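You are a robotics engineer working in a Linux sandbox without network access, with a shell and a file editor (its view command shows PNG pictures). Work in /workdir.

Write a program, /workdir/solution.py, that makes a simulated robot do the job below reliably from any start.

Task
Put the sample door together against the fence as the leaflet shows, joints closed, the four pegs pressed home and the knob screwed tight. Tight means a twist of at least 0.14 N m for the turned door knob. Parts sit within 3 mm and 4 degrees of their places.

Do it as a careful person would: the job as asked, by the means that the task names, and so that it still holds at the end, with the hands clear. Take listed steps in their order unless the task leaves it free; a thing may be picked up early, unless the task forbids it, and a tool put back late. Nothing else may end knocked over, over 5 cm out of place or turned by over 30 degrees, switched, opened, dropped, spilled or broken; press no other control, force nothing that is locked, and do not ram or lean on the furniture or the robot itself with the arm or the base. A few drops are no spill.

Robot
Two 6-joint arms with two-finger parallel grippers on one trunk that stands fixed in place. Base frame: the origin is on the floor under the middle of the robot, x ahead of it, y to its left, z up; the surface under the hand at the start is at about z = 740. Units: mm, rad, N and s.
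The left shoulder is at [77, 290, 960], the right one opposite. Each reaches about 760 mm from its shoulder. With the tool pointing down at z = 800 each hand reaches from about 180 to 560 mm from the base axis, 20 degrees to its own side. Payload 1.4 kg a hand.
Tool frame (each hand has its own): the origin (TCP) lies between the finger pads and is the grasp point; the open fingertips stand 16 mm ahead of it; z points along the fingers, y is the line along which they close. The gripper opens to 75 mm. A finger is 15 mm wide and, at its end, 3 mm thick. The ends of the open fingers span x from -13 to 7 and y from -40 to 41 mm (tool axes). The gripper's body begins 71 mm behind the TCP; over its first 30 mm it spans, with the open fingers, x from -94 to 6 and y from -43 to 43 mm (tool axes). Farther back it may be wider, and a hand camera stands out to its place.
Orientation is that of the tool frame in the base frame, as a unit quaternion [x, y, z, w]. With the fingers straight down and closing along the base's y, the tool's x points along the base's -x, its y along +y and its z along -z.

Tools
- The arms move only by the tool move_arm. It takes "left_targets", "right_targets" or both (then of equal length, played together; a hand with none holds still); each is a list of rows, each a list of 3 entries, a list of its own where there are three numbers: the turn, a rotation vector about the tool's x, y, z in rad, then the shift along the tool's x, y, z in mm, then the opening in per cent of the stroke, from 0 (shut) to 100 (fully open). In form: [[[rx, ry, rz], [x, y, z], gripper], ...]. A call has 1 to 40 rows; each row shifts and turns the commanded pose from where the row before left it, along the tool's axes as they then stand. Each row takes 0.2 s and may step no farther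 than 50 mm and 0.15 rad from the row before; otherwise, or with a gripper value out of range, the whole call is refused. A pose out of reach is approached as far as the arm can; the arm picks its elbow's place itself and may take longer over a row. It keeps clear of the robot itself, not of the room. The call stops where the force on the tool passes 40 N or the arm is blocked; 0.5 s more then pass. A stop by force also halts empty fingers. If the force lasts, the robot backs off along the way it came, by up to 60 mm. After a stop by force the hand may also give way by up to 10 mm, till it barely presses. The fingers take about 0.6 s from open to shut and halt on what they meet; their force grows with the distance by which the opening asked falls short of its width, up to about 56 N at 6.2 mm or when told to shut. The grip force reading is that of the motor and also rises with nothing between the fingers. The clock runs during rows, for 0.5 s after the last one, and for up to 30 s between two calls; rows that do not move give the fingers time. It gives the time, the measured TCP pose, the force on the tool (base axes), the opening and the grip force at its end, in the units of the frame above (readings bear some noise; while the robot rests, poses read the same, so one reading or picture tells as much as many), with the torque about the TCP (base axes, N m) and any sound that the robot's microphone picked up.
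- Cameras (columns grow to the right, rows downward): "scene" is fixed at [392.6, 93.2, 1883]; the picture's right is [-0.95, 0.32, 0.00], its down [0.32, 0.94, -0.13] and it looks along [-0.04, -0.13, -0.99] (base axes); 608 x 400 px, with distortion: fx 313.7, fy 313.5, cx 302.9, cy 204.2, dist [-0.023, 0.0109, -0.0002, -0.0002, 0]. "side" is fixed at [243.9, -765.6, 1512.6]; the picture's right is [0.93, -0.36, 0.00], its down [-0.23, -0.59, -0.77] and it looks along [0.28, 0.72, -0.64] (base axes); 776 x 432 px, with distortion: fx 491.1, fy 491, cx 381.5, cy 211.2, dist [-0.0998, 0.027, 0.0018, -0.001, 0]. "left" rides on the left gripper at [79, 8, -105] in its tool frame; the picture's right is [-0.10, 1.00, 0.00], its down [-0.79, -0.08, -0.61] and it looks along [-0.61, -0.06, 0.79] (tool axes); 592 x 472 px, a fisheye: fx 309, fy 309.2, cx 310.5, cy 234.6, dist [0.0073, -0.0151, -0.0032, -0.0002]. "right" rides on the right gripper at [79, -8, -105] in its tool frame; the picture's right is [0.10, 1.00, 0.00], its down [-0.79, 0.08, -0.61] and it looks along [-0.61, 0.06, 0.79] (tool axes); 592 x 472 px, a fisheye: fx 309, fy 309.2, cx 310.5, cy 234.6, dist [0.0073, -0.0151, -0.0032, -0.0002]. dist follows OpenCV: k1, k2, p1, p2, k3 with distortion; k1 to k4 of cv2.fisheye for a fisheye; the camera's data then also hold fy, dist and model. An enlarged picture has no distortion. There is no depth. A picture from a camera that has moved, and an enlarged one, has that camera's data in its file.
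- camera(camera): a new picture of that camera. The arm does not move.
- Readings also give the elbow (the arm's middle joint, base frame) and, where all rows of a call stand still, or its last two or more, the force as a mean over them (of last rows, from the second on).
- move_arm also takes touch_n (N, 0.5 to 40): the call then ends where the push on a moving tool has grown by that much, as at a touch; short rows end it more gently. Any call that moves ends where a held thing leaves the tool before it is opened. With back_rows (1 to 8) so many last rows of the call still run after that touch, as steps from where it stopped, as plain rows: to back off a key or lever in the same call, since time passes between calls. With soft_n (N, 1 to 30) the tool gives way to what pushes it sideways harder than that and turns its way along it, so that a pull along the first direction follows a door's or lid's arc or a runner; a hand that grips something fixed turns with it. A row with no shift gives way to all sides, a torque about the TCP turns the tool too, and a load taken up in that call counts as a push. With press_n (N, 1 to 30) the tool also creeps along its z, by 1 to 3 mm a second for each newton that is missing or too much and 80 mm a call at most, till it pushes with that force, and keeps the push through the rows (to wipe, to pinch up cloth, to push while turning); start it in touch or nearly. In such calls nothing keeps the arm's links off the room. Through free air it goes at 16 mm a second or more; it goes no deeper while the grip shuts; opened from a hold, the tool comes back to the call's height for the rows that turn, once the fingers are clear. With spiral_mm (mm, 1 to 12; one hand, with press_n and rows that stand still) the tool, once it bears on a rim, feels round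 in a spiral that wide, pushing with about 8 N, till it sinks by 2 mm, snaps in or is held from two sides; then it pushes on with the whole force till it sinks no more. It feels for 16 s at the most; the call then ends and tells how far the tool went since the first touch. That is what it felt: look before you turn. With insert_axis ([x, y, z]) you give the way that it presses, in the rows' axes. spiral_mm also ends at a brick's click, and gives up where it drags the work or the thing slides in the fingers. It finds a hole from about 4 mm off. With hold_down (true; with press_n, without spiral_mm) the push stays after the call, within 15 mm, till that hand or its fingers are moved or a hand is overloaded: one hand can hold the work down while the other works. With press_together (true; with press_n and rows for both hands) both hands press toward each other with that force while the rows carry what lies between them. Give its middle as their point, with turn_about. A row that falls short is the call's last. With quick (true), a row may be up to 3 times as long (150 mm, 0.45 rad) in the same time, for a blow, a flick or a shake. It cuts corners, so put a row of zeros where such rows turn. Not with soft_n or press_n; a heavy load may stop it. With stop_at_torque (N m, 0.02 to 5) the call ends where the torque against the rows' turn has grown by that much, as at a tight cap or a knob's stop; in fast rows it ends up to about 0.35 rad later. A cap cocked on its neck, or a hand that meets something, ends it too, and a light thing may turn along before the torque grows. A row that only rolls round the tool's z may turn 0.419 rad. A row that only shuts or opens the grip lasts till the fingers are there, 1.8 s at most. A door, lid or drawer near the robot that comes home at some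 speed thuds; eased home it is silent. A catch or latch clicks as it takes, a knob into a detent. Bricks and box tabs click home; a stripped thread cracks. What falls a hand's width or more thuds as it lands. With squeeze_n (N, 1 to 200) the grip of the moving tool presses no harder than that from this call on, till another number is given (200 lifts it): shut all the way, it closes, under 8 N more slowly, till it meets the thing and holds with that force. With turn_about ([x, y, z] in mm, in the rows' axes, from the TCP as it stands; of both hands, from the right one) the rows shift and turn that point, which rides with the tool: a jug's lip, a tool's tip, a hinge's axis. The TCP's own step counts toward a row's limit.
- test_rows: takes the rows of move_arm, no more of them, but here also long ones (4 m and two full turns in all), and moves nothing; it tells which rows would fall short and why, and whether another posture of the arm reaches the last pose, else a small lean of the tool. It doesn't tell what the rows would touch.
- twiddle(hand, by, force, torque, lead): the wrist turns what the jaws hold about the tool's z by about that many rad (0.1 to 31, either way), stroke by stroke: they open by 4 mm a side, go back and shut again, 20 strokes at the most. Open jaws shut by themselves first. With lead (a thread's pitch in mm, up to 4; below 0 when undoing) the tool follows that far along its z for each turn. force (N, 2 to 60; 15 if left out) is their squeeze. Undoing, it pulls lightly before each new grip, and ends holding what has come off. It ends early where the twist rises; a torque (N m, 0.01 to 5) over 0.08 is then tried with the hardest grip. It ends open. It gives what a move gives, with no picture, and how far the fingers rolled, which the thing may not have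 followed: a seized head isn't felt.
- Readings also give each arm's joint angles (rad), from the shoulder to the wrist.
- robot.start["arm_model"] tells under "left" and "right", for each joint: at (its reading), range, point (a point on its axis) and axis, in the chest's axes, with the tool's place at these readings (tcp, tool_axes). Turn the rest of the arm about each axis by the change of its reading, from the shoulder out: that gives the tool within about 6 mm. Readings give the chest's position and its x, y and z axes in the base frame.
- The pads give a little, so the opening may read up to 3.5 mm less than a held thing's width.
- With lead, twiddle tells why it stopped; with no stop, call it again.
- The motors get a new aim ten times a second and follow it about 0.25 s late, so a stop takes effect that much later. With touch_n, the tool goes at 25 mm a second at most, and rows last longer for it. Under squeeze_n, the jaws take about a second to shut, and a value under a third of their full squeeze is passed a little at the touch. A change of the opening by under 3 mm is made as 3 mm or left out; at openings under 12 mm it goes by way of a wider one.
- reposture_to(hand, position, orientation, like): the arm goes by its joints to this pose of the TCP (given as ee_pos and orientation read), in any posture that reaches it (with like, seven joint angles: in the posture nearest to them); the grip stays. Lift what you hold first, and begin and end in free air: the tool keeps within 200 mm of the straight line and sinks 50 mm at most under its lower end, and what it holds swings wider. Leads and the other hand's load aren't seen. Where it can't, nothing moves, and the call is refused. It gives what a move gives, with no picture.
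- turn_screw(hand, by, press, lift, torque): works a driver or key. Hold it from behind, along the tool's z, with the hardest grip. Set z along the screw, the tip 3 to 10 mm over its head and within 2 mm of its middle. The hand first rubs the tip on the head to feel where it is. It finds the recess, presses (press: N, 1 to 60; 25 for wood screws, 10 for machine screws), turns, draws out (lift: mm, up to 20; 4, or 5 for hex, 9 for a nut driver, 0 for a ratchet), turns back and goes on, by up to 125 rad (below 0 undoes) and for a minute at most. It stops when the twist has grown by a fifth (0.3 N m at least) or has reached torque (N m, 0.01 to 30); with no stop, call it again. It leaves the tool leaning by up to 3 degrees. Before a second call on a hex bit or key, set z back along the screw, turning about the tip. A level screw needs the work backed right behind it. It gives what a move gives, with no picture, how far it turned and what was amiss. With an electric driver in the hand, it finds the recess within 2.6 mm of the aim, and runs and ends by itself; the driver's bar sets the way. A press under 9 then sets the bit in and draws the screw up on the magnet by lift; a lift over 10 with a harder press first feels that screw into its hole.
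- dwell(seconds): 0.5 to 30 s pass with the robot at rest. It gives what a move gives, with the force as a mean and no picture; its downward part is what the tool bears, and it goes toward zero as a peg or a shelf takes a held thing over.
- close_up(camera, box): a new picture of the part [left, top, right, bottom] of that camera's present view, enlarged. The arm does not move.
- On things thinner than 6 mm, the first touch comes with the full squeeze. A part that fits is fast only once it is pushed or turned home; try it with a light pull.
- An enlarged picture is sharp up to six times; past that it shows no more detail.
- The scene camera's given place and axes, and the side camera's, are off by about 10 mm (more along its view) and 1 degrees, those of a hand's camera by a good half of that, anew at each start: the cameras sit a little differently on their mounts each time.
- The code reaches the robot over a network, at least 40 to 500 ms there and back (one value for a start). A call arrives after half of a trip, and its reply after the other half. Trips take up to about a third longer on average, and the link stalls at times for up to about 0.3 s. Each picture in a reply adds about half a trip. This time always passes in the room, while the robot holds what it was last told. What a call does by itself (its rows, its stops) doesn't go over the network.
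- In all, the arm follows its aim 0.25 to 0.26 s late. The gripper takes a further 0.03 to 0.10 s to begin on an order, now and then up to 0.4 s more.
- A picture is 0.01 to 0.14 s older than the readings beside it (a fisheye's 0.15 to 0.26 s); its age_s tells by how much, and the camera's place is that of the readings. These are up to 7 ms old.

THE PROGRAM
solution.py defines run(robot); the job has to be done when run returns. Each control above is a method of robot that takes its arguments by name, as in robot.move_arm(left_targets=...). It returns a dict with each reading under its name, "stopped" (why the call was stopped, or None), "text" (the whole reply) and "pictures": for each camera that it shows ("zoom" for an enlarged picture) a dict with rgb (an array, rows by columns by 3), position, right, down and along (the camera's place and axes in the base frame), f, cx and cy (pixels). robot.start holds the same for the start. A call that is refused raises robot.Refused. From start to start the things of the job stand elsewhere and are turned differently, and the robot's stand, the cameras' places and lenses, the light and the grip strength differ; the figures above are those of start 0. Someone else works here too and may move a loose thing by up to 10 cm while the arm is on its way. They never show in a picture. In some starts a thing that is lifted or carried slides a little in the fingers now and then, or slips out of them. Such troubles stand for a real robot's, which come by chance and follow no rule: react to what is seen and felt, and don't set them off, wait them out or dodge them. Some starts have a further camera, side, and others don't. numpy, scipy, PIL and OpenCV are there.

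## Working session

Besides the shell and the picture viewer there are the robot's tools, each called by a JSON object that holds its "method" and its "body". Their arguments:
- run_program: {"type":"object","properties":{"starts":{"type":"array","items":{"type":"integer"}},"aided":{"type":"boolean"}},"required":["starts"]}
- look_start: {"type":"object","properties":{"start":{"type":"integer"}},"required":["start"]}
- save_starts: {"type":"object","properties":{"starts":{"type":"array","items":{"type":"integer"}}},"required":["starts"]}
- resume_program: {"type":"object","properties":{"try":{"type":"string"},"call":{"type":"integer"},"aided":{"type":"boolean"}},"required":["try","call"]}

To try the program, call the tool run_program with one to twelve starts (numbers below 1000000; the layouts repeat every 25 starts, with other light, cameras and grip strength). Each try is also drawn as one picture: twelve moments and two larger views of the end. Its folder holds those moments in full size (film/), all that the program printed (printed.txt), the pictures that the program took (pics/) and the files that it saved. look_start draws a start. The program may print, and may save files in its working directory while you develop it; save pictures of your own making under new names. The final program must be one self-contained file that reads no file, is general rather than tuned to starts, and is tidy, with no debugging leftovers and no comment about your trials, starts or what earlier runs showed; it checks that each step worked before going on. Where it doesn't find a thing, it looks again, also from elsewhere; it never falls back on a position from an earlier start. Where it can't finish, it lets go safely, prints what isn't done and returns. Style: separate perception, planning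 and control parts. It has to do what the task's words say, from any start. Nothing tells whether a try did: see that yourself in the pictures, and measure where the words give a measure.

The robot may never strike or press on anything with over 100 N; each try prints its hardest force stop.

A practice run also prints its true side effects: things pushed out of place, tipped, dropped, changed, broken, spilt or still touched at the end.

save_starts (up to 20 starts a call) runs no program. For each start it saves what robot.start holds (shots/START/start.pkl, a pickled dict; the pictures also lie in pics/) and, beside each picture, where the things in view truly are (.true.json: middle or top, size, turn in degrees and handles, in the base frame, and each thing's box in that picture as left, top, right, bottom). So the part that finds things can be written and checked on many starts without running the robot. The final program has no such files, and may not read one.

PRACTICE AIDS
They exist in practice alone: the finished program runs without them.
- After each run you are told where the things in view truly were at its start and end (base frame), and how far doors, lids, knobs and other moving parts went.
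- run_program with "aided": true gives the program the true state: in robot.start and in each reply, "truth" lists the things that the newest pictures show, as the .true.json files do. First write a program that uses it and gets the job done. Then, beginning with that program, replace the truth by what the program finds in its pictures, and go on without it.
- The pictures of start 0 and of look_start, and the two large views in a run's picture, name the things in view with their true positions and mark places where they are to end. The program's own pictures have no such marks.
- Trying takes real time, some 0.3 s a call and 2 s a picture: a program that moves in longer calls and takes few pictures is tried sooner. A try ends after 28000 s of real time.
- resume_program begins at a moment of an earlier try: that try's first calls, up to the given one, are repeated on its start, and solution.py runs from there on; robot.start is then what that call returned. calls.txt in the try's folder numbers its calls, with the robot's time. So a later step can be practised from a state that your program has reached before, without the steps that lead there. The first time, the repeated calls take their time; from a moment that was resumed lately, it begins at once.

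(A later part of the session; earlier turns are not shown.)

View /tmp/m.png

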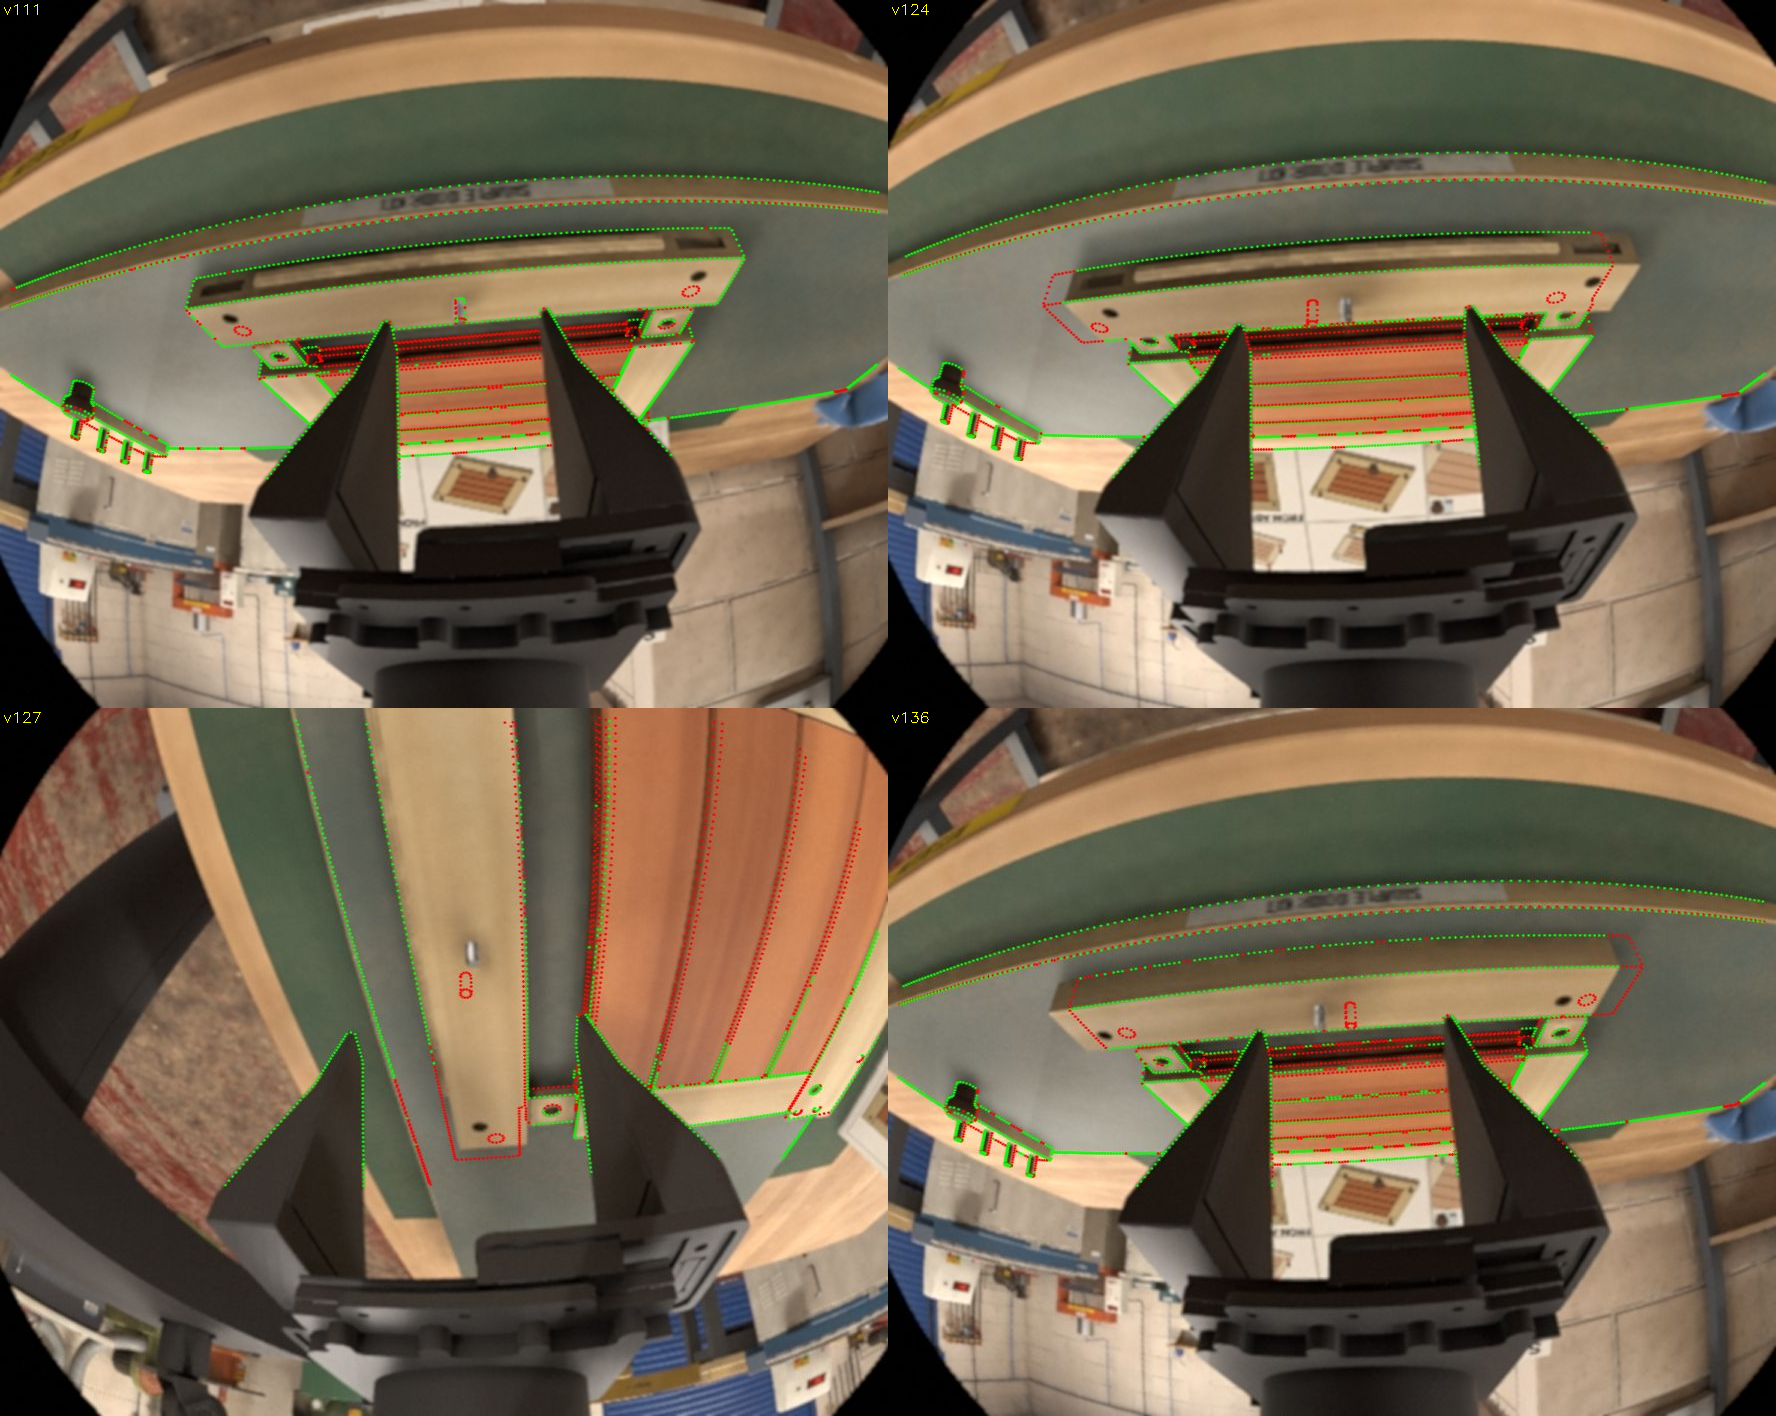

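```bash
cd /workdir && wc -l src/* dev/*.py && ls runs | tail -30
```

```text
    14 src/00_head.py
    84 src/10_geometry.py
   208 src/20_models.py
   375 src/30_vision.py
   173 src/35_search.py
   202 src/38_bench.py
   394 src/40_planning.py
   442 src/50_arm.py
   418 src/60_skills.py
   194 src/70_job.py
    41 dev/bundle.py
   168 dev/core0.py
    10 dev/devlog.py
     4 dev/ed.py
    62 dev/explib.py
    44 dev/finger.py
    53 dev/finger2.py
   100 dev/harness.py
    30 dev/kin.py
    10 dev/lagdata.py
    27 dev/lagfit.py
    36 dev/lib.py
     8 dev/mont.py
    17 dev/ortho.py
    49 dev/plan_test.py
    19 dev/plot.py
     3 dev/sol_full.py
    15 dev/t1.py
    16 dev/t2.py
    17 dev/t3.py
    35 dev/t4.py
    23 dev/t5.py
    22 dev/t6.py
    21 dev/t7.py
    19 dev/t_hand.py
    31 dev/t_search.py
  3384 total
014_start11
015_start11
016_start11
017_start11
018_start11
019_start11
020_start9
021_start14
021_start3
021_start9
022_start14
022_start3
022_start9
023_start3
024_start14
025_start11
025_start3
025_start9
026_start11
027_start9
028_start9
029_start9
030_start9
031_start0
031_start11
031_start12
031_start15
031_start3
031_start8
032_start9
```

```bash
cd /workdir && cat src/00_head.py src/10_geometry.py src/20_models.py
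```

```text
"""Puts the sample door together against the fence of its kit board."""
import collections
import contextlib
import functools
import itertools
import math

import cv2
import numpy as np
from scipy.linalg import block_diag
from scipy.spatial import ConvexHull, cKDTree
from scipy.spatial.transform import Rotation
from scipy.special import ndtr

# ----------------------------------------------------------------------------
# Geometry (mm, rad; a pose is a 4 x 4 matrix)
# ----------------------------------------------------------------------------

def rotation(vector):
    return Rotation.from_rotvec(np.array(vector, float)).as_matrix()


def rotation_vector(matrix):
    return Rotation.from_matrix(matrix).as_rotvec()


def pose(place=(0, 0, 0), turn=None):
    out = np.eye(4)
    out[:3, 3] = place
    if turn is not None:
        out[:3, :3] = turn
    return out


def flat(x, y, yaw=0.0, z=0.0):
    """A level pose."""
    return pose((x, y, z), rotation((0, 0, yaw)))


def inverse(p):
    return pose(-p[:3, :3].T @ p[:3, 3], p[:3, :3].T)


def carry(p, points):
    return np.asarray(points, float) @ p[:3, :3].T + p[:3, 3]


def nudge(p, step):
    """Shift a pose and turn it about its own origin, both along the outer axes."""
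    return pose(p[:3, 3] + step[:3], rotation(step[3:]) @ p[:3, :3])


def shifted(p, x=0.0, y=0.0, z=0.0):
    return pose(p[:3, 3] + (x, y, z), p[:3, :3])


def gap(a, b):
    """The step that nudges pose a to pose b."""
    return np.r_[b[:3, 3] - a[:3, 3], rotation_vector(b[:3, :3] @ a[:3, :3].T)]


def blend(a, b, share):
    return nudge(a, share * gap(a, b))


def twice(turn):
    """Applies a turn to both halves of a step."""
    return np.kron(np.eye(2), turn)


def yaw_of(p):
    return math.atan2(p[1, 0] - p[0, 1], p[0, 0] + p[1, 1])


def heading(tool):
    """The yaw of a hand that points about down: 0 with the fingers closing along y."""
    return math.atan2(-tool[0, 1], tool[1, 1])


def lean_of(p):
    return math.acos(np.clip(p[2, 2], -1, 1))


def wrap(angle):
    return (angle + math.pi) % (2 * math.pi) - math.pi


def unit(v):
    v = np.asarray(v, float)
    return v / np.maximum(np.linalg.norm(v, axis=-1, keepdims=True), 1e-12)


def spread(shift, turn_deg, lift=None, lean_deg=None):
    """Standard deviations of a pose: sideways, upward, leaning and about the vertical."""
    lift = shift if lift is None else lift
    lean = math.radians(turn_deg if lean_deg is None else lean_deg)
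    return np.array([shift, shift, lift, lean, lean, math.radians(turn_deg)])


# ----------------------------------------------------------------------------
# Perception: what the things look like
#
# Places are given in the kit's frame: the origin lies in the middle of the kit
# board's top, x points at the fence, y to the left and z up.
# ----------------------------------------------------------------------------

PINE, CEDAR, WALNUT, FELT, BLACK, STEEL, UNKNOWN, TABLE, DESK_MAT = range(9)

KIT_HALF = np.array([147.5, 430.0])
KIT_HEIGHT = 17.0
TABLE_HEIGHT = 740.0
FENCE_X = 131.0
HOLDER_Y = -375.0
HOLDER_XS = (5.0, 43.0, 81.0, 119.0)
THICKNESS = 18.0
HOLE_INSET = 6.0
HOLE_Y = 110.0
PEG_LENGTH = 35.0
PEG_FOOT = 2.0
STUD_TOP = 29.0
KNOB_HEIGHT = 28.0
FLAT_PARTS = ("grooved stile", "tongued stile", "rail", "board")
ROUND_PARTS = ("peg", "knob")


class Solid:
    """A convex piece of one material."""

    def __init__(self, corners, material):
        self.corners = np.array(corners, float)
        self.material = material
        hull = ConvexHull(self.corners)
        _, first, face = np.unique(hull.equations.round(4) + 0.0, axis=0,
                                   return_index=True, return_inverse=True)
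        face = face.ravel()
        self.planes = hull.equations[first]
        self.edges = sorted({tuple(sorted(set(hull.simplices[a]) & set(hull.simplices[b])))
                             for a, neighbours in enumerate(hull.neighbors)
                             for b in neighbours if face[a] != face[b]})


class Shape:
    """Convex pieces and round marks (x, y, z, radius), with points along all their edges."""

    def __init__(self, solids, marks=(), step=2.5):
        self.solids = solids
        points, tangents = [], []
        for solid in solids:
            for a, b in solid.edges:
                run = solid.corners[b] - solid.corners[a]
                length = np.linalg.norm(run)
                count = max(1, int(length / step)) if length > 1 else 0
                points += [solid.corners[a] + run * (k + 0.5) / count for k in range(count)]
                tangents += [run / length] * count
        plain = len(points)
        for x, y, z, radius in marks:
            for angle in np.arange(12) * math.pi / 6:
                points.append((x + radius * math.cos(angle), y + radius * math.sin(angle), z))
                tangents.append((-math.sin(angle), math.cos(angle), 0))
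        self.points = np.array(points)
        self.tangents = np.array(tangents)
        self.marked = np.arange(len(points)) >= plain
        self.corners = np.vstack([solid.corners for solid in solids])
        self.low = self.corners.min(axis=0)
        self.high = self.corners.max(axis=0)
        self.middle = (self.low + self.high) / 2


def box(xs, ys, zs):
    return list(itertools.product(xs, ys, zs))


def both(value):
    return (-value, value)


def mirrored(corners, x=1, y=1):
    return np.array(corners, float) * (x, y, 1)


def turned(profile, sides=20):
    """Corners of a round piece, from its (radius, height) profile."""
    angles = np.arange(sides) * 2 * math.pi / sides
    grow = 2 / (1 + math.cos(math.pi / sides))
    return [(grow * r * math.cos(a), grow * r * math.sin(a), z) for r, z in profile for a in angles]


def kit_shape():
    x, y = KIT_HALF
    solids = [Solid(box(both(x), both(y), (-16, -0.05)), PINE),
              Solid(box(both(x - 0.4), both(y - 0.4), (-1, 0)), FELT),
              Solid(box((FENCE_X, 145), both(146), (0, 14)), PINE),
              Solid(box((-10, 134), (HOLDER_Y - 15, HOLDER_Y + 15), (0, 14)), PINE)]
    solids += [Solid(box((102, FENCE_X), (131 * side, 146 * side), (0, 14)), PINE) for side in both(1)]
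    screws = [(a, b * side, 14, 3) for side in both(1) for a, b in ((138.5, 90), (108, 138.5), (126, 138.5))]
    return Shape(solids, screws, step=4)


def stile_shape(tongued):
    """Long along y. The mortises open toward +x in the tongued stile, toward -x in the grooved one."""
    slot = (5.4, 12.6)
    pieces = [box(both(19), both(130), (0, slot[0])), box(both(19), both(130), (slot[1], THICKNESS)),
              box(both(19), (122.4, 130), slot), box(both(19), (-130, -122.4), slot),
              box((-19, -9), both(122.4), slot), box((-9, 19 if tongued else 12), both(97.6), slot)]
    facing = 1 if tongued else -1
    solids = [Solid(mirrored(piece, x=facing), PINE) for piece in pieces]
    if tongued:
        solids.append(Solid(box((19, 22.5), both(91), (6, 12)) + box((24,), both(91), (7.5, 10.5)), PINE))
        solids.append(Solid(turned([(2, THICKNESS), (2, STUD_TOP - 0.6), (1.4, STUD_TOP)], 12), STEEL))
    return Shape(solids, [(facing * HOLE_INSET, y, THICKNESS, 4.25) for y in both(HOLE_Y)])


def rail_shape():
    """Long along x, with the groove toward +y."""
    tenon = box((72, 96), (-11, 13), (6, 12)) + box((99,), (-9, 11), (7.5, 10.5))
    pieces = [box(both(72), both(19), (0, 5.2)), box(both(72), both(19), (12.8, THICKNESS)),
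              box(both(72), (-19, 13), (5.2, 12.8)), tenon, mirrored(tenon, x=-1)]
    return Shape([Solid(piece, PINE) for piece in pieces], [(x, 1, 12, 4.7) for x in both(85)])


def board_shape():
    """Long along y, with the tongue toward +x."""
    def face(inner, shoulder, outer):
        return (box(both(18), both(90.5), (inner, shoulder)) + box(both(16.8), both(91.7), (inner, shoulder))
                + box(both(16.5), both(91.7), (outer,)))
    tongue = box((-12, 21.5), both(96.6), (6, 12)) + box((23,), both(95.1), (7.5, 10.5))
    return Shape([Solid(piece, CEDAR) for piece in (face(12.6, 16.5, THICKNESS), face(5.4, 1.5, 0), tongue)])


@functools.lru_cache(maxsize=None)
def finger_shape(opening):
    """Both fingers, in the tool's frame."""
    tip = box((-6.1, 6.5), (-0.6, 1.9), (16,))
    kink = box((-29.5, 7.1), (0.2, 6.3), (-11.4,))
    root = box((-67.5, 7.2), (3.2, 23), (-52,))
    return Shape([Solid(mirrored(np.add(piece, (0, opening / 2, 0)), y=side), BLACK)
                  for piece in (tip + kink, kink + root) for side in both(1)], step=1.5)


SHAPES = {
    "kit": kit_shape(),
    "grooved stile": stile_shape(False),
    "tongued stile": stile_shape(True),
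    "rail": rail_shape(),
    "board": board_shape(),
    "peg": Shape([Solid(turned([(3.4, 0), (4, 0.6), (4, PEG_LENGTH - 0.6), (3.4, PEG_LENGTH)], 16), WALNUT)]),
    "knob": Shape([Solid(turned([(11, 0), (11, 12.5)]), WALNUT),
                   Solid(turned([(11, 12.5), (15.5, 16), (15.5, 25), (12, KNOB_HEIGHT)]), WALNUT)]),
    "palm": Shape([Solid(box((-110, 14), both(70), (-110, -54)), BLACK)], step=500),
}


class Body:
    """A shape at a pose, and how far that pose may be off (in its own axes)."""

    def __init__(self, kind, place, doubt=None, shape=None):
        self.kind = kind
        self.shape = shape or SHAPES[kind]
        self.pose = place
        self.doubt = doubt

    @property
    def middle(self):
        return carry(self.pose, self.shape.middle)

    @property
    def bottom(self):
        return carry(self.pose, self.shape.corners)[:, 2].min()

    @property
    def covariance(self):
        axes = twice(self.pose[:3, :3])
        return axes * self.doubt ** 2 @ axes.T


def cast(bodies, origin, directions):
    """What rays meet first: distance, index of the body, material and the surface's normal."""
    count = len(directions)
    reach = np.full(count, 1e5)
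    owner = np.full(count, -1)
    material = np.full(count, UNKNOWN)
    normal = np.tile((0.0, 0.0, 1.0), (count, 1))
    for index, body in enumerate(bodies):
        start = carry(inverse(body.pose), origin)
        local = directions @ body.pose[:3, :3]
        local[local == 0] = 1e-9
        low, high = (body.shape.low - start) / local, (body.shape.high - start) / local
        near = np.flatnonzero(np.minimum(low, high).max(axis=1) < np.maximum(low, high).min(axis=1))
        for solid in body.shape.solids if len(near) else ():
            slope = local[near] @ solid.planes[:, :3].T
            slope[slope == 0] = 1e-9
            distance = -(solid.planes[:, :3] @ start + solid.planes[:, 3]) / slope
            entries = np.where(slope < 0, distance, -np.inf)
            entry = entries.max(axis=1)
            hit = (entry > 0) & (entry < np.where(slope > 0, distance, np.inf).min(axis=1)) & (entry < reach[near])
            rays = near[hit]
            reach[rays], owner[rays], material[rays] = entry[hit], index, solid.material
            normal[rays] = solid.planes[entries[hit].argmax(axis=1), :3] @ body.pose[:3, :3].T
    return reach, owner, material, normal


def depth_in(body, points):
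    """How deep points lie in a body; below 0, at least how far outside."""
    local = carry(inverse(body.pose), points)
    return np.max([-(local @ solid.planes[:, :3].T + solid.planes[:, 3]).max(axis=-1)
                   for solid in body.shape.solids], axis=0)
```

```bash
cd /workdir && cat src/30_vision.py
```

```text
# ----------------------------------------------------------------------------
# Perception: fitting the shapes to a picture
# ----------------------------------------------------------------------------

# Brightness, red over blue and red over green (logarithms, against the felt),
# each with its spread, for lit and for shaded faces.
TONES = {
    PINE: (((0.55, 0.3, 0.16), (0.22, 0.06, 0.03)), ((-0.1, 0.42, 0.2), (0.35, 0.1, 0.05))),
    CEDAR: (((0.1, 0.75, 0.47), (0.25, 0.13, 0.08)), ((-0.6, 0.8, 0.5), (0.35, 0.16, 0.09))),
    WALNUT: (((-0.15, 0.4, 0.3), (0.2, 0.09, 0.045)), ((-0.85, 0.53, 0.34), (0.35, 0.13, 0.07))),
    FELT: (((0, 0, 0), (0.25, 0.06, 0.04)), ((-0.4, 0.04, 0.02), (0.3, 0.08, 0.045))),
    BLACK: (((-0.65, 0.11, 0.11), (0.25, 0.08, 0.05)), ((-1.1, 0.2, 0.16), (0.3, 0.16, 0.09))),
    STEEL: (((0.2, 0.05, 0.08), (1.0, 1.0, 1.0)),),
    UNKNOWN: (((0.2, 0.2, 0.15), (0.7, 0.3, 0.18)),),
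    TABLE: (((0.45, 0.44, 0.245), (0.25, 0.07, 0.035)),),
    DESK_MAT: (((-0.25, 0.0, -0.12), (0.25, 0.07, 0.045)),),
}
LIT_TONES = np.array([TONES[material][0][0] for material in sorted(TONES)])
TO_TONE = np.array([[1 / 3, 1 / 3, 1 / 3], [1, 0, -1], [1, -1, 0]], np.float32)
WHITE = math.log(255 + 6)
FISHEYE_RADIUS = 312
EDGE_NOISE = 1.5


def sample(image, pixels):
    """Interpolated values of an image at an array of (column, row) places."""
    places = pixels.reshape(-1, 2).astype(np.float32)
    padded = np.vstack([places, np.zeros((-len(places) % 1024 + 1024, 2), np.float32)]).reshape(-1, 1024, 2)
    values = cv2.remap(image, padded, None, cv2.INTER_LINEAR, borderMode=cv2.BORDER_REPLICATE)
    return values.reshape(-1, *image.shape[2:])[:len(places)].reshape(*pixels.shape[:-1], *image.shape[2:])


def stated_pose(picture):
    axes = np.stack([picture["right"], picture["down"], picture["along"]], axis=1)
    return pose(picture["position"], Rotation.from_matrix(axes).as_matrix())


class View:
    """A picture with its lens, the camera's pose and that pose's covariance.

    Riders are bodies that move with the camera, such as the fingers and what they hold.
    """

    def __init__(self, picture, place, covariance, riders=()):
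        self.rgb = np.asarray(picture["rgb"])[..., :3].astype(np.float32)
        self.size = np.array(self.rgb.shape[1::-1])
        self.focus = np.array([picture["f"], picture.get("fy", picture["f"])])
        self.centre = np.array([picture["cx"], picture["cy"]])
        self.distortion = picture.get("dist")
        self.fisheye = picture.get("model") == "fisheye"
        self.pose = place
        self.covariance = covariance
        self.riders = list(riders)
        self.smooth = cv2.GaussianBlur(self.rgb, (0, 0), 0.6)
        self.tone = np.log(self.smooth + 6) @ TO_TONE.T
        self.felt = None
        self.belief = {}

    def move(self, place):
        change = place @ inverse(self.pose)
        for rider in self.riders:
            rider.pose = change @ rider.pose
        self.pose = place
        return change

    def pixels(self, points):
        local = carry(inverse(self.pose), points)
        across, ahead, k = local[..., :2], local[..., 2:], self.distortion
        if self.fisheye:
            radius = np.maximum(np.linalg.norm(across, axis=-1, keepdims=True), 1e-9)
            angle = np.arctan2(radius, ahead)
            bent = angle * np.polyval([*k[::-1], 1], np.minimum(angle, 1.3) ** 2)
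            return across * bent / radius * self.focus + self.centre
        plane = np.clip(across / np.maximum(ahead, 1e-3), -1.5, 1.5)
        if k is not None:
            x, y = plane[..., 0], plane[..., 1]
            square = x * x + y * y
            scale = 1 + square * (k[0] + square * (k[1] + square * k[4]))
            plane = np.stack([x * scale + 2 * k[2] * x * y + k[3] * (square + 2 * x * x),
                              y * scale + k[2] * (square + 2 * y * y) + 2 * k[3] * x * y], axis=-1)
        return plane * self.focus + self.centre

    def shows(self, pixels, margin=4):
        inside = np.all((pixels > margin) & (pixels < self.size - 1 - margin), axis=-1)
        if self.fisheye:
            inside &= np.linalg.norm(pixels - self.centre, axis=-1) < FISHEYE_RADIUS - margin
        return inside

    def rays(self, pixels):
        """Directions through about these pixels."""
        plane = (pixels - self.centre) / self.focus
        radius = np.linalg.norm(plane, axis=-1, keepdims=True)
        ahead = radius / np.tan(np.maximum(radius, 1e-6)) if self.fisheye else np.ones_like(radius)
        return unit(np.concatenate([plane, ahead], axis=-1)) @ self.pose[:3, :3].T

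    def slopes(self, points):
        """How the pixels of points change as these move along x, y and z."""
        here = self.pixels(points)
        return np.stack([(self.pixels(points + 0.01 * axis) - here) / 0.01 for axis in np.eye(3)], axis=-1)

    def grid(self, bodies, low, high, count):
        """What a grid of rays in a box of pixels meets: points, index of the body, material."""
        low, high = np.maximum(low, 0), np.minimum(high, self.size)
        stride = max(1.0, math.sqrt(np.prod(np.maximum(high - low, 1)) / count))
        columns, rows = np.meshgrid(np.arange(low[0], high[0], stride), np.arange(low[1], high[1], stride))
        pixels = np.stack([columns.ravel(), rows.ravel()], axis=-1)
        rays = self.rays(pixels[self.shows(pixels)])
        reach, owner, material, _ = cast(bodies, self.pose[:3, 3], rays)
        return self.pose[:3, 3] + rays * reach[:, None], owner, material

    def exposed(self, kinds):
        """A material's tones, and what becomes of the lit one where the picture is too bright for it."""
        mean, width = np.array(kinds[0])
        bright = np.linalg.solve(TO_TONE, self.felt + mean + (0.12, 0, 0))
        if bright.max() <= WHITE:
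            return kinds
        glaring = TO_TONE @ np.minimum(bright, WHITE) - self.felt
        return (*kinds, (glaring, width + 0.25 * np.abs(glaring - mean)))

    def balance(self, bodies, fallback=None):
        """Take the felt's colour from where it should show, and judge each pixel's material by it."""
        points, _, material = self.grid(bodies, np.zeros(2), self.size, 3000)
        self.felt = fallback
        if (material == FELT).sum() > 150 or (fallback is None and (material == FELT).any()):
            tones = sample(self.tone, self.pixels(points[material == FELT]))
            cool = tones[tones[:, 2] <= np.median(tones[:, 2]) + 0.04]
            self.felt = np.median(cool, axis=0)
        if self.felt is None:
            self.felt = np.median(self.tone.reshape(-1, 3), axis=0)
        tone = cv2.GaussianBlur(self.tone, (0, 0), 0.8) - np.float32(self.felt)
        likelihood = dict.fromkeys(TONES, 0)
        for material, kinds in TONES.items():
            for mean, width in self.exposed(kinds):
                misfit = np.square((tone - np.float32(mean)) / np.float32(width)) @ np.full(3, -0.5, np.float32)
                likelihood[material] += np.exp(misfit) / np.float32(np.prod(width))
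        total = sum(likelihood.values()) + 1e-6
        self.belief = {material: value / total for material, value in likelihood.items()}


def motion(points, pivot):
    """How points move as a pose about the pivot is nudged: one 3 x 6 matrix each."""
    turning = np.stack([np.cross(axis, points - pivot) for axis in np.eye(3)], axis=-1)
    return np.concatenate([np.broadcast_to(np.eye(3), turning.shape), turning], axis=-1)


def best_step(view, points, maps, layer, pivot, covariance, sign):
    """The likeliest nudge that lays points on high values of their maps (cross-entropy search)."""
    random = np.random.default_rng(0)
    prior = np.linalg.inv(covariance)
    step, cloud = np.zeros(6), covariance
    for size in (900, 400, 300, 200, 200, 150, 150):
        change = nudge(pose(pivot), step) @ pose(-pivot)
        moved = carry(change if sign > 0 else inverse(change), points)
        slopes = sign * view.slopes(moved) @ motion(moved, pivot + step[:3])
        trials = random.multivariate_normal(np.zeros(6), cloud, size)
        offsets = (trials @ slopes.reshape(-1, 6).T).reshape(size, -1, 2)
        blur = float(np.clip(0.25 * offsets.std(axis=0).mean(), 0.6, 8))
        pixels = view.pixels(moved) + offsets
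        score = np.zeros(size)
        for index in np.unique(layer):
            chosen = pixels[:, layer == index]
            values = sample(cv2.GaussianBlur(maps[index], (0, 0), blur), chosen)
            score += np.where(view.shows(chosen, 0), values, 0.5).sum(axis=1)
        steps = step + trials
        score = score / len(points) - 0.002 * np.einsum("ni,ij,nj->n", steps, prior, steps)
        elite = steps[np.argsort(-score)[:max(15, size // 20)]]
        step, cloud = elite.mean(axis=0), 1.3 * np.cov(elite.T) + 0.1 * cloud
    return step


def thinned(groups, count):
    """Indices of about count points from each of several boolean selections."""
    random = np.random.default_rng(0)
    return np.concatenate([random.permutation(np.flatnonzero(group))[:count] for group in groups])


def place_camera(view, bodies):
    """Move the camera roughly to where the colours of the picture match the bodies."""
    points, owner, material = view.grid(bodies, np.zeros(2), view.size, 9000)
    fixed = np.isin(owner, [index for index, body in enumerate(bodies) if body not in view.riders])
    wood = fixed & (material < FELT)
    chosen = thinned([wood, fixed & (material == FELT)], 600)
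    if wood.sum() > 20:
        hidden = view.belief[BLACK] * 0.5
        maps = {kind: view.belief[kind] + hidden for kind in range(BLACK)}
        step = best_step(view, points[chosen], maps, material[chosen], view.pose[:3, 3], view.covariance, -1)
        view.move(nudge(view.pose, step))


def surroundings(view, bodies, body, border, count=2500):
    """Points on a body and round its outline as the view has them, and which are which."""
    outline = view.pixels(carry(body.pose, body.shape.points))
    points, owner, material = view.grid(bodies, outline.min(axis=0) - border, outline.max(axis=0) + border, count)
    own = body.shape.solids[0].material
    index = bodies.index(body)
    if not len(points):
        return points, np.zeros(0, bool), np.zeros(0, bool)
    rim, nearest = cKDTree(outline).query(view.pixels(points))
    hiding = [i for i, other in enumerate(bodies) if other.kind in ("fingers", "palm")]
    around = (owner != index) & (material != own) & (rim < border) & ~np.isin(owner, hiding)
    eye = view.pose[:3, 3]
    depth = np.linalg.norm(carry(body.pose, body.shape.points[nearest]) - eye, axis=1)
    points = np.where(around[:, None], eye + unit(points - eye) * depth[:, None], points)
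    return points, (owner == index) & (material == own), around


def pixel_doubt(view, points, pivot, covariance):
    slopes = view.slopes(points) @ motion(points, pivot)
    return float(np.sqrt(np.median(np.einsum("nik,kl,nil->n", slopes, covariance, slopes))))


def place_body(view, bodies, body):
    """Move a doubtful body roughly to where the picture shows its colour."""
    covariance = body.covariance
    corners = carry(body.pose, body.shape.points)
    corners = corners[view.shows(view.pixels(corners))]
    doubt = pixel_doubt(view, corners, body.pose[:3, 3], covariance) if len(corners) > 10 else 0
    if doubt < 2:
        return
    points, inside, around = surroundings(view, bodies, body, float(np.clip(1.5 * doubt, 6, 25)))
    if inside.sum() > 20:
        chosen = thinned([inside, around], 350)
        belief = view.belief[body.shape.solids[0].material]
        step = best_step(view, points[chosen], [1 - belief, belief], inside[chosen].astype(int),
                         body.pose[:3, 3], covariance, 1)
        body.pose = nudge(body.pose, step)


def standing_out(view, bodies, body):
    """By how much more a body's colour shows on it than round it, from 0 to 1; None if it is out of sight."""
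    points, inside, around = surroundings(view, bodies, body, 7, 1500)
    if inside.sum() < 12:
        return None
    belief = sample(view.belief[body.shape.solids[0].material], view.pixels(points))
    return float(max(0.0, belief[inside].mean() - belief[around].sum() / max(around.sum(), 1)))


def expected_tone(bodies, eye, rays):
    """The tone, distance and material that rays should meet."""
    reach, owner, material, normal = cast(bodies, eye, rays)
    light = 0.5 + 0.5 * np.clip(normal[:, 2], 0, 1)
    for index in np.unique(owner[material <= CEDAR]):
        chosen = np.flatnonzero(owner == index)
        spots = eye + rays[chosen] * reach[chosen, None] + 0.4 * normal[chosen]
        covered = depth_in(bodies[index], spots[None] + np.array([[[0, 0, 4]], [[0, 0, 8.5]]])).max(axis=0) > 0
        light[chosen[covered]] = 0.25
    tone = LIT_TONES[material]
    tone[:, 0] += np.log(light)
    return tone, reach, material


class Edges:
    """The points of the bodies' edges that a view should show, with the step in tone across each."""

    def __init__(self, view, bodies, wanted):
        eye = view.pose[:3, 3]
        found = []
        for index, body in enumerate(bodies):
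            if body in wanted:
                points = carry(body.pose, body.shape.points)
                ahead = (points - eye) @ view.pose[:3, 2] > 20
                chosen = np.flatnonzero(view.shows(view.pixels(points), 6) & ahead)
                found.append((np.full(len(chosen), index), body.shape.points[chosen], points[chosen],
                              body.shape.tangents[chosen] @ body.pose[:3, :3].T, body.shape.marked[chosen]))
        owner, local, points, tangents, marked = (np.concatenate(column) for column in zip(*found))
        sight = points - eye
        distance = np.linalg.norm(sight, axis=1)
        across = np.cross(unit(sight), tangents)
        near = cast(bodies, eye, unit(sight))[0] > distance - 1.5
        keep = near & (np.linalg.norm(across, axis=1) > 0.25)
        owner, local, sight, across, distance, marked = (
            column[keep] for column in (owner, local, sight, unit(across), distance, marked))
        (tone_a, reach_a, kind_a), (tone_b, reach_b, kind_b) = (
            expected_tone(bodies, eye, unit(sight + side * across)) for side in (0.25, -0.25))
        self.contrast = tone_a - tone_b
        strength = np.linalg.norm(self.contrast, axis=1)
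        self.unsigned = marked | ((np.maximum(kind_a, kind_b) >= STEEL) & (kind_a != BLACK) & (kind_b != BLACK))
        self.strength = np.where(self.unsigned, 0.4, strength)
        slack = np.array([4.0 if body.kind in ROUND_PARTS else 1.5 for body in bodies])[owner]
        keep = (np.abs(np.minimum(reach_a, reach_b) - distance) < slack) & (marked | (strength > 0.12))
        keep &= (kind_a != BLACK) | (kind_b != BLACK)
        self.owner, self.local, self.across = owner[keep], local[keep], across[keep]
        self.contrast, self.unsigned, self.strength = self.contrast[keep], self.unsigned[keep], self.strength[keep]

    def points(self, bodies):
        points = np.empty_like(self.local)
        for index in np.unique(self.owner):
            points[self.owner == index] = carry(bodies[index].pose, self.local[self.owner == index])
        return points

    def match(self, view, points, radius):
        """For each point: pixels per mm across its edge, how far off the picture's edge lies, and if one is there."""
        slopes = view.slopes(points)
        sight = points - view.pose[:3, 3]
        along = unit(np.einsum("nij,nj->ni", slopes, np.cross(self.across, sight)))
        normal = along[:, ::-1] * (-1, 1)
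        normal *= np.sign(np.einsum("ni,nij,nj->n", normal, slopes, self.across))[:, None]
        steps = np.arange(-radius - 1, radius + 1.01, 0.5)
        lines = view.pixels(points)[:, None] + steps[:, None] * normal[:, None]
        tone, colour = (np.gradient(sum(sample(image, lines + side * along[:, None]) for side in (-1, 0, 1)), axis=1)
                        * 2 / 3 for image in (view.tone, view.smooth))
        steep = np.linalg.norm(colour, axis=2)
        fitting = np.where(self.unsigned[:, None], 0.7 * np.linalg.norm(tone, axis=2),
                           np.einsum("nki,ni->nk", tone, unit(self.contrast)))
        peak = (steep[:, 1:-1] >= steep[:, :-2]) & (steep[:, 1:-1] > steep[:, 2:])
        merit = np.minimum(fitting[:, 1:-1], 0.25 * self.strength[:, None]) * np.exp(-(steps[1:-1] / radius) ** 2)
        best = np.where(peak, merit, 0).argmax(axis=1) + 1
        rows = np.arange(len(best))
        before, top, after = steep[rows, best - 1], steep[rows, best], steep[rows, best + 1]
        offset = steps[best] + 0.25 * (before - after) / np.minimum(before - 2 * top + after, -1e-6)
        there = peak[rows, best - 1] & (fitting[rows, best] > 0.015 + 0.04 * self.strength)
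        return np.einsum("ni,nij->nj", normal, slopes), np.clip(offset, -radius - 1, radius + 1), there


class Fit:
    """Moves the camera and the doubtful bodies till their edges lie on the picture's.

    Afterwards it holds the camera's covariance, each moved body's doubt, and
    for each body how many edge points it has in view and the share that was met.
    """

    def __init__(self, view, bodies, wanted, priors, radii=(7, 4, 2.5, 2)):
        free = [body for body in wanted if body.doubt is not None]
        priors = dict(priors)
        information = block_diag(*(np.linalg.inv(item.covariance) for item in [view] + free))
        for turn, radius in enumerate(radii):
            if turn % 2 == 0:
                edges = Edges(view, bodies, wanted)
            points = edges.points(bodies)
            gain, offset, there = edges.match(view, points, radius)
            rows = np.zeros((len(points), len(information)))
            fixed = np.isin(edges.owner, [i for i, body in enumerate(bodies) if body not in view.riders])
            rows[fixed, :6] = -np.einsum("ni,nij->nj", gain[fixed], motion(points[fixed], view.pose[:3, 3]))
            for slot, body in enumerate(free, 1):
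                own = edges.owner == bodies.index(body)
                rows[own, 6 * slot:6 * slot + 6] = np.einsum("ni,nij->nj", gain[own], motion(points[own], body.pose[:3, 3]))
            drift = np.concatenate([gap(priors.get(item, item.pose), item.pose) for item in [view] + free])
            step = np.zeros(len(information))
            for width in np.geomspace(radius / 2, radius / 4, 6):
                weight = there * np.minimum(edges.strength / 0.6, 1) / (1 + ((offset - rows @ step) / width) ** 2) ** 2
                normal = rows.T @ (rows * weight[:, None]) / EDGE_NOISE ** 2 + information
                step = np.linalg.solve(normal, rows.T @ (weight * offset) / EDGE_NOISE ** 2 - information @ drift)
            for slot, item in enumerate([view] + free):
                priors.setdefault(item, item.pose)
                if slot:
                    item.pose = nudge(item.pose, step[6 * slot:6 * slot + 6])
            change = view.move(nudge(view.pose, step[:6]))
            priors.update({rider: change @ priors[rider] for rider in view.riders if rider in priors})
        covariance = np.linalg.inv(normal)
        met = there & (np.abs(offset - rows @ step) < 0.8)
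        self.covariance = covariance[:6, :6]
        axes = block_diag(np.eye(6), *(twice(body.pose[:3, :3]) for body in free))
        self.doubts = dict(zip(free, np.sqrt(np.diag(axes.T @ covariance @ axes)).reshape(-1, 6)[1:]))
        self.counts = {body: int((edges.owner == bodies.index(body)).sum()) for body in wanted}
        self.shares = {body: met[edges.owner == bodies.index(body)].sum() / max(self.counts[body], 1) for body in wanted}
        self.count = int(fixed.sum())
        self.share = met[fixed].sum() / max(self.count, 1)


def hand_bodies(tool, opening):
    return [Body("fingers", tool, shape=finger_shape(round(opening * 4) / 4)), Body("palm", tool)]


def fit_mount(picture, mount, covariance, opening, felt):
    """Where a hand's camera truly sits in the tool's frame, judged by the outline of the fingers."""
    view = View(picture, mount, covariance)
    bodies = hand_bodies(np.eye(4), opening)
    view.balance([], felt)
    points, inside, around = surroundings(view, bodies, bodies[0], 22, 9000)
    chosen = thinned([inside, around], 600)
    maps = [1 - view.belief[BLACK], view.belief[BLACK]]
    view.move(nudge(mount, best_step(view, points[chosen], maps, inside[chosen].astype(int),
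                                     mount[:3, 3], covariance, -1)))
    return view, Fit(view, bodies, bodies[:1], {view: mount})
```

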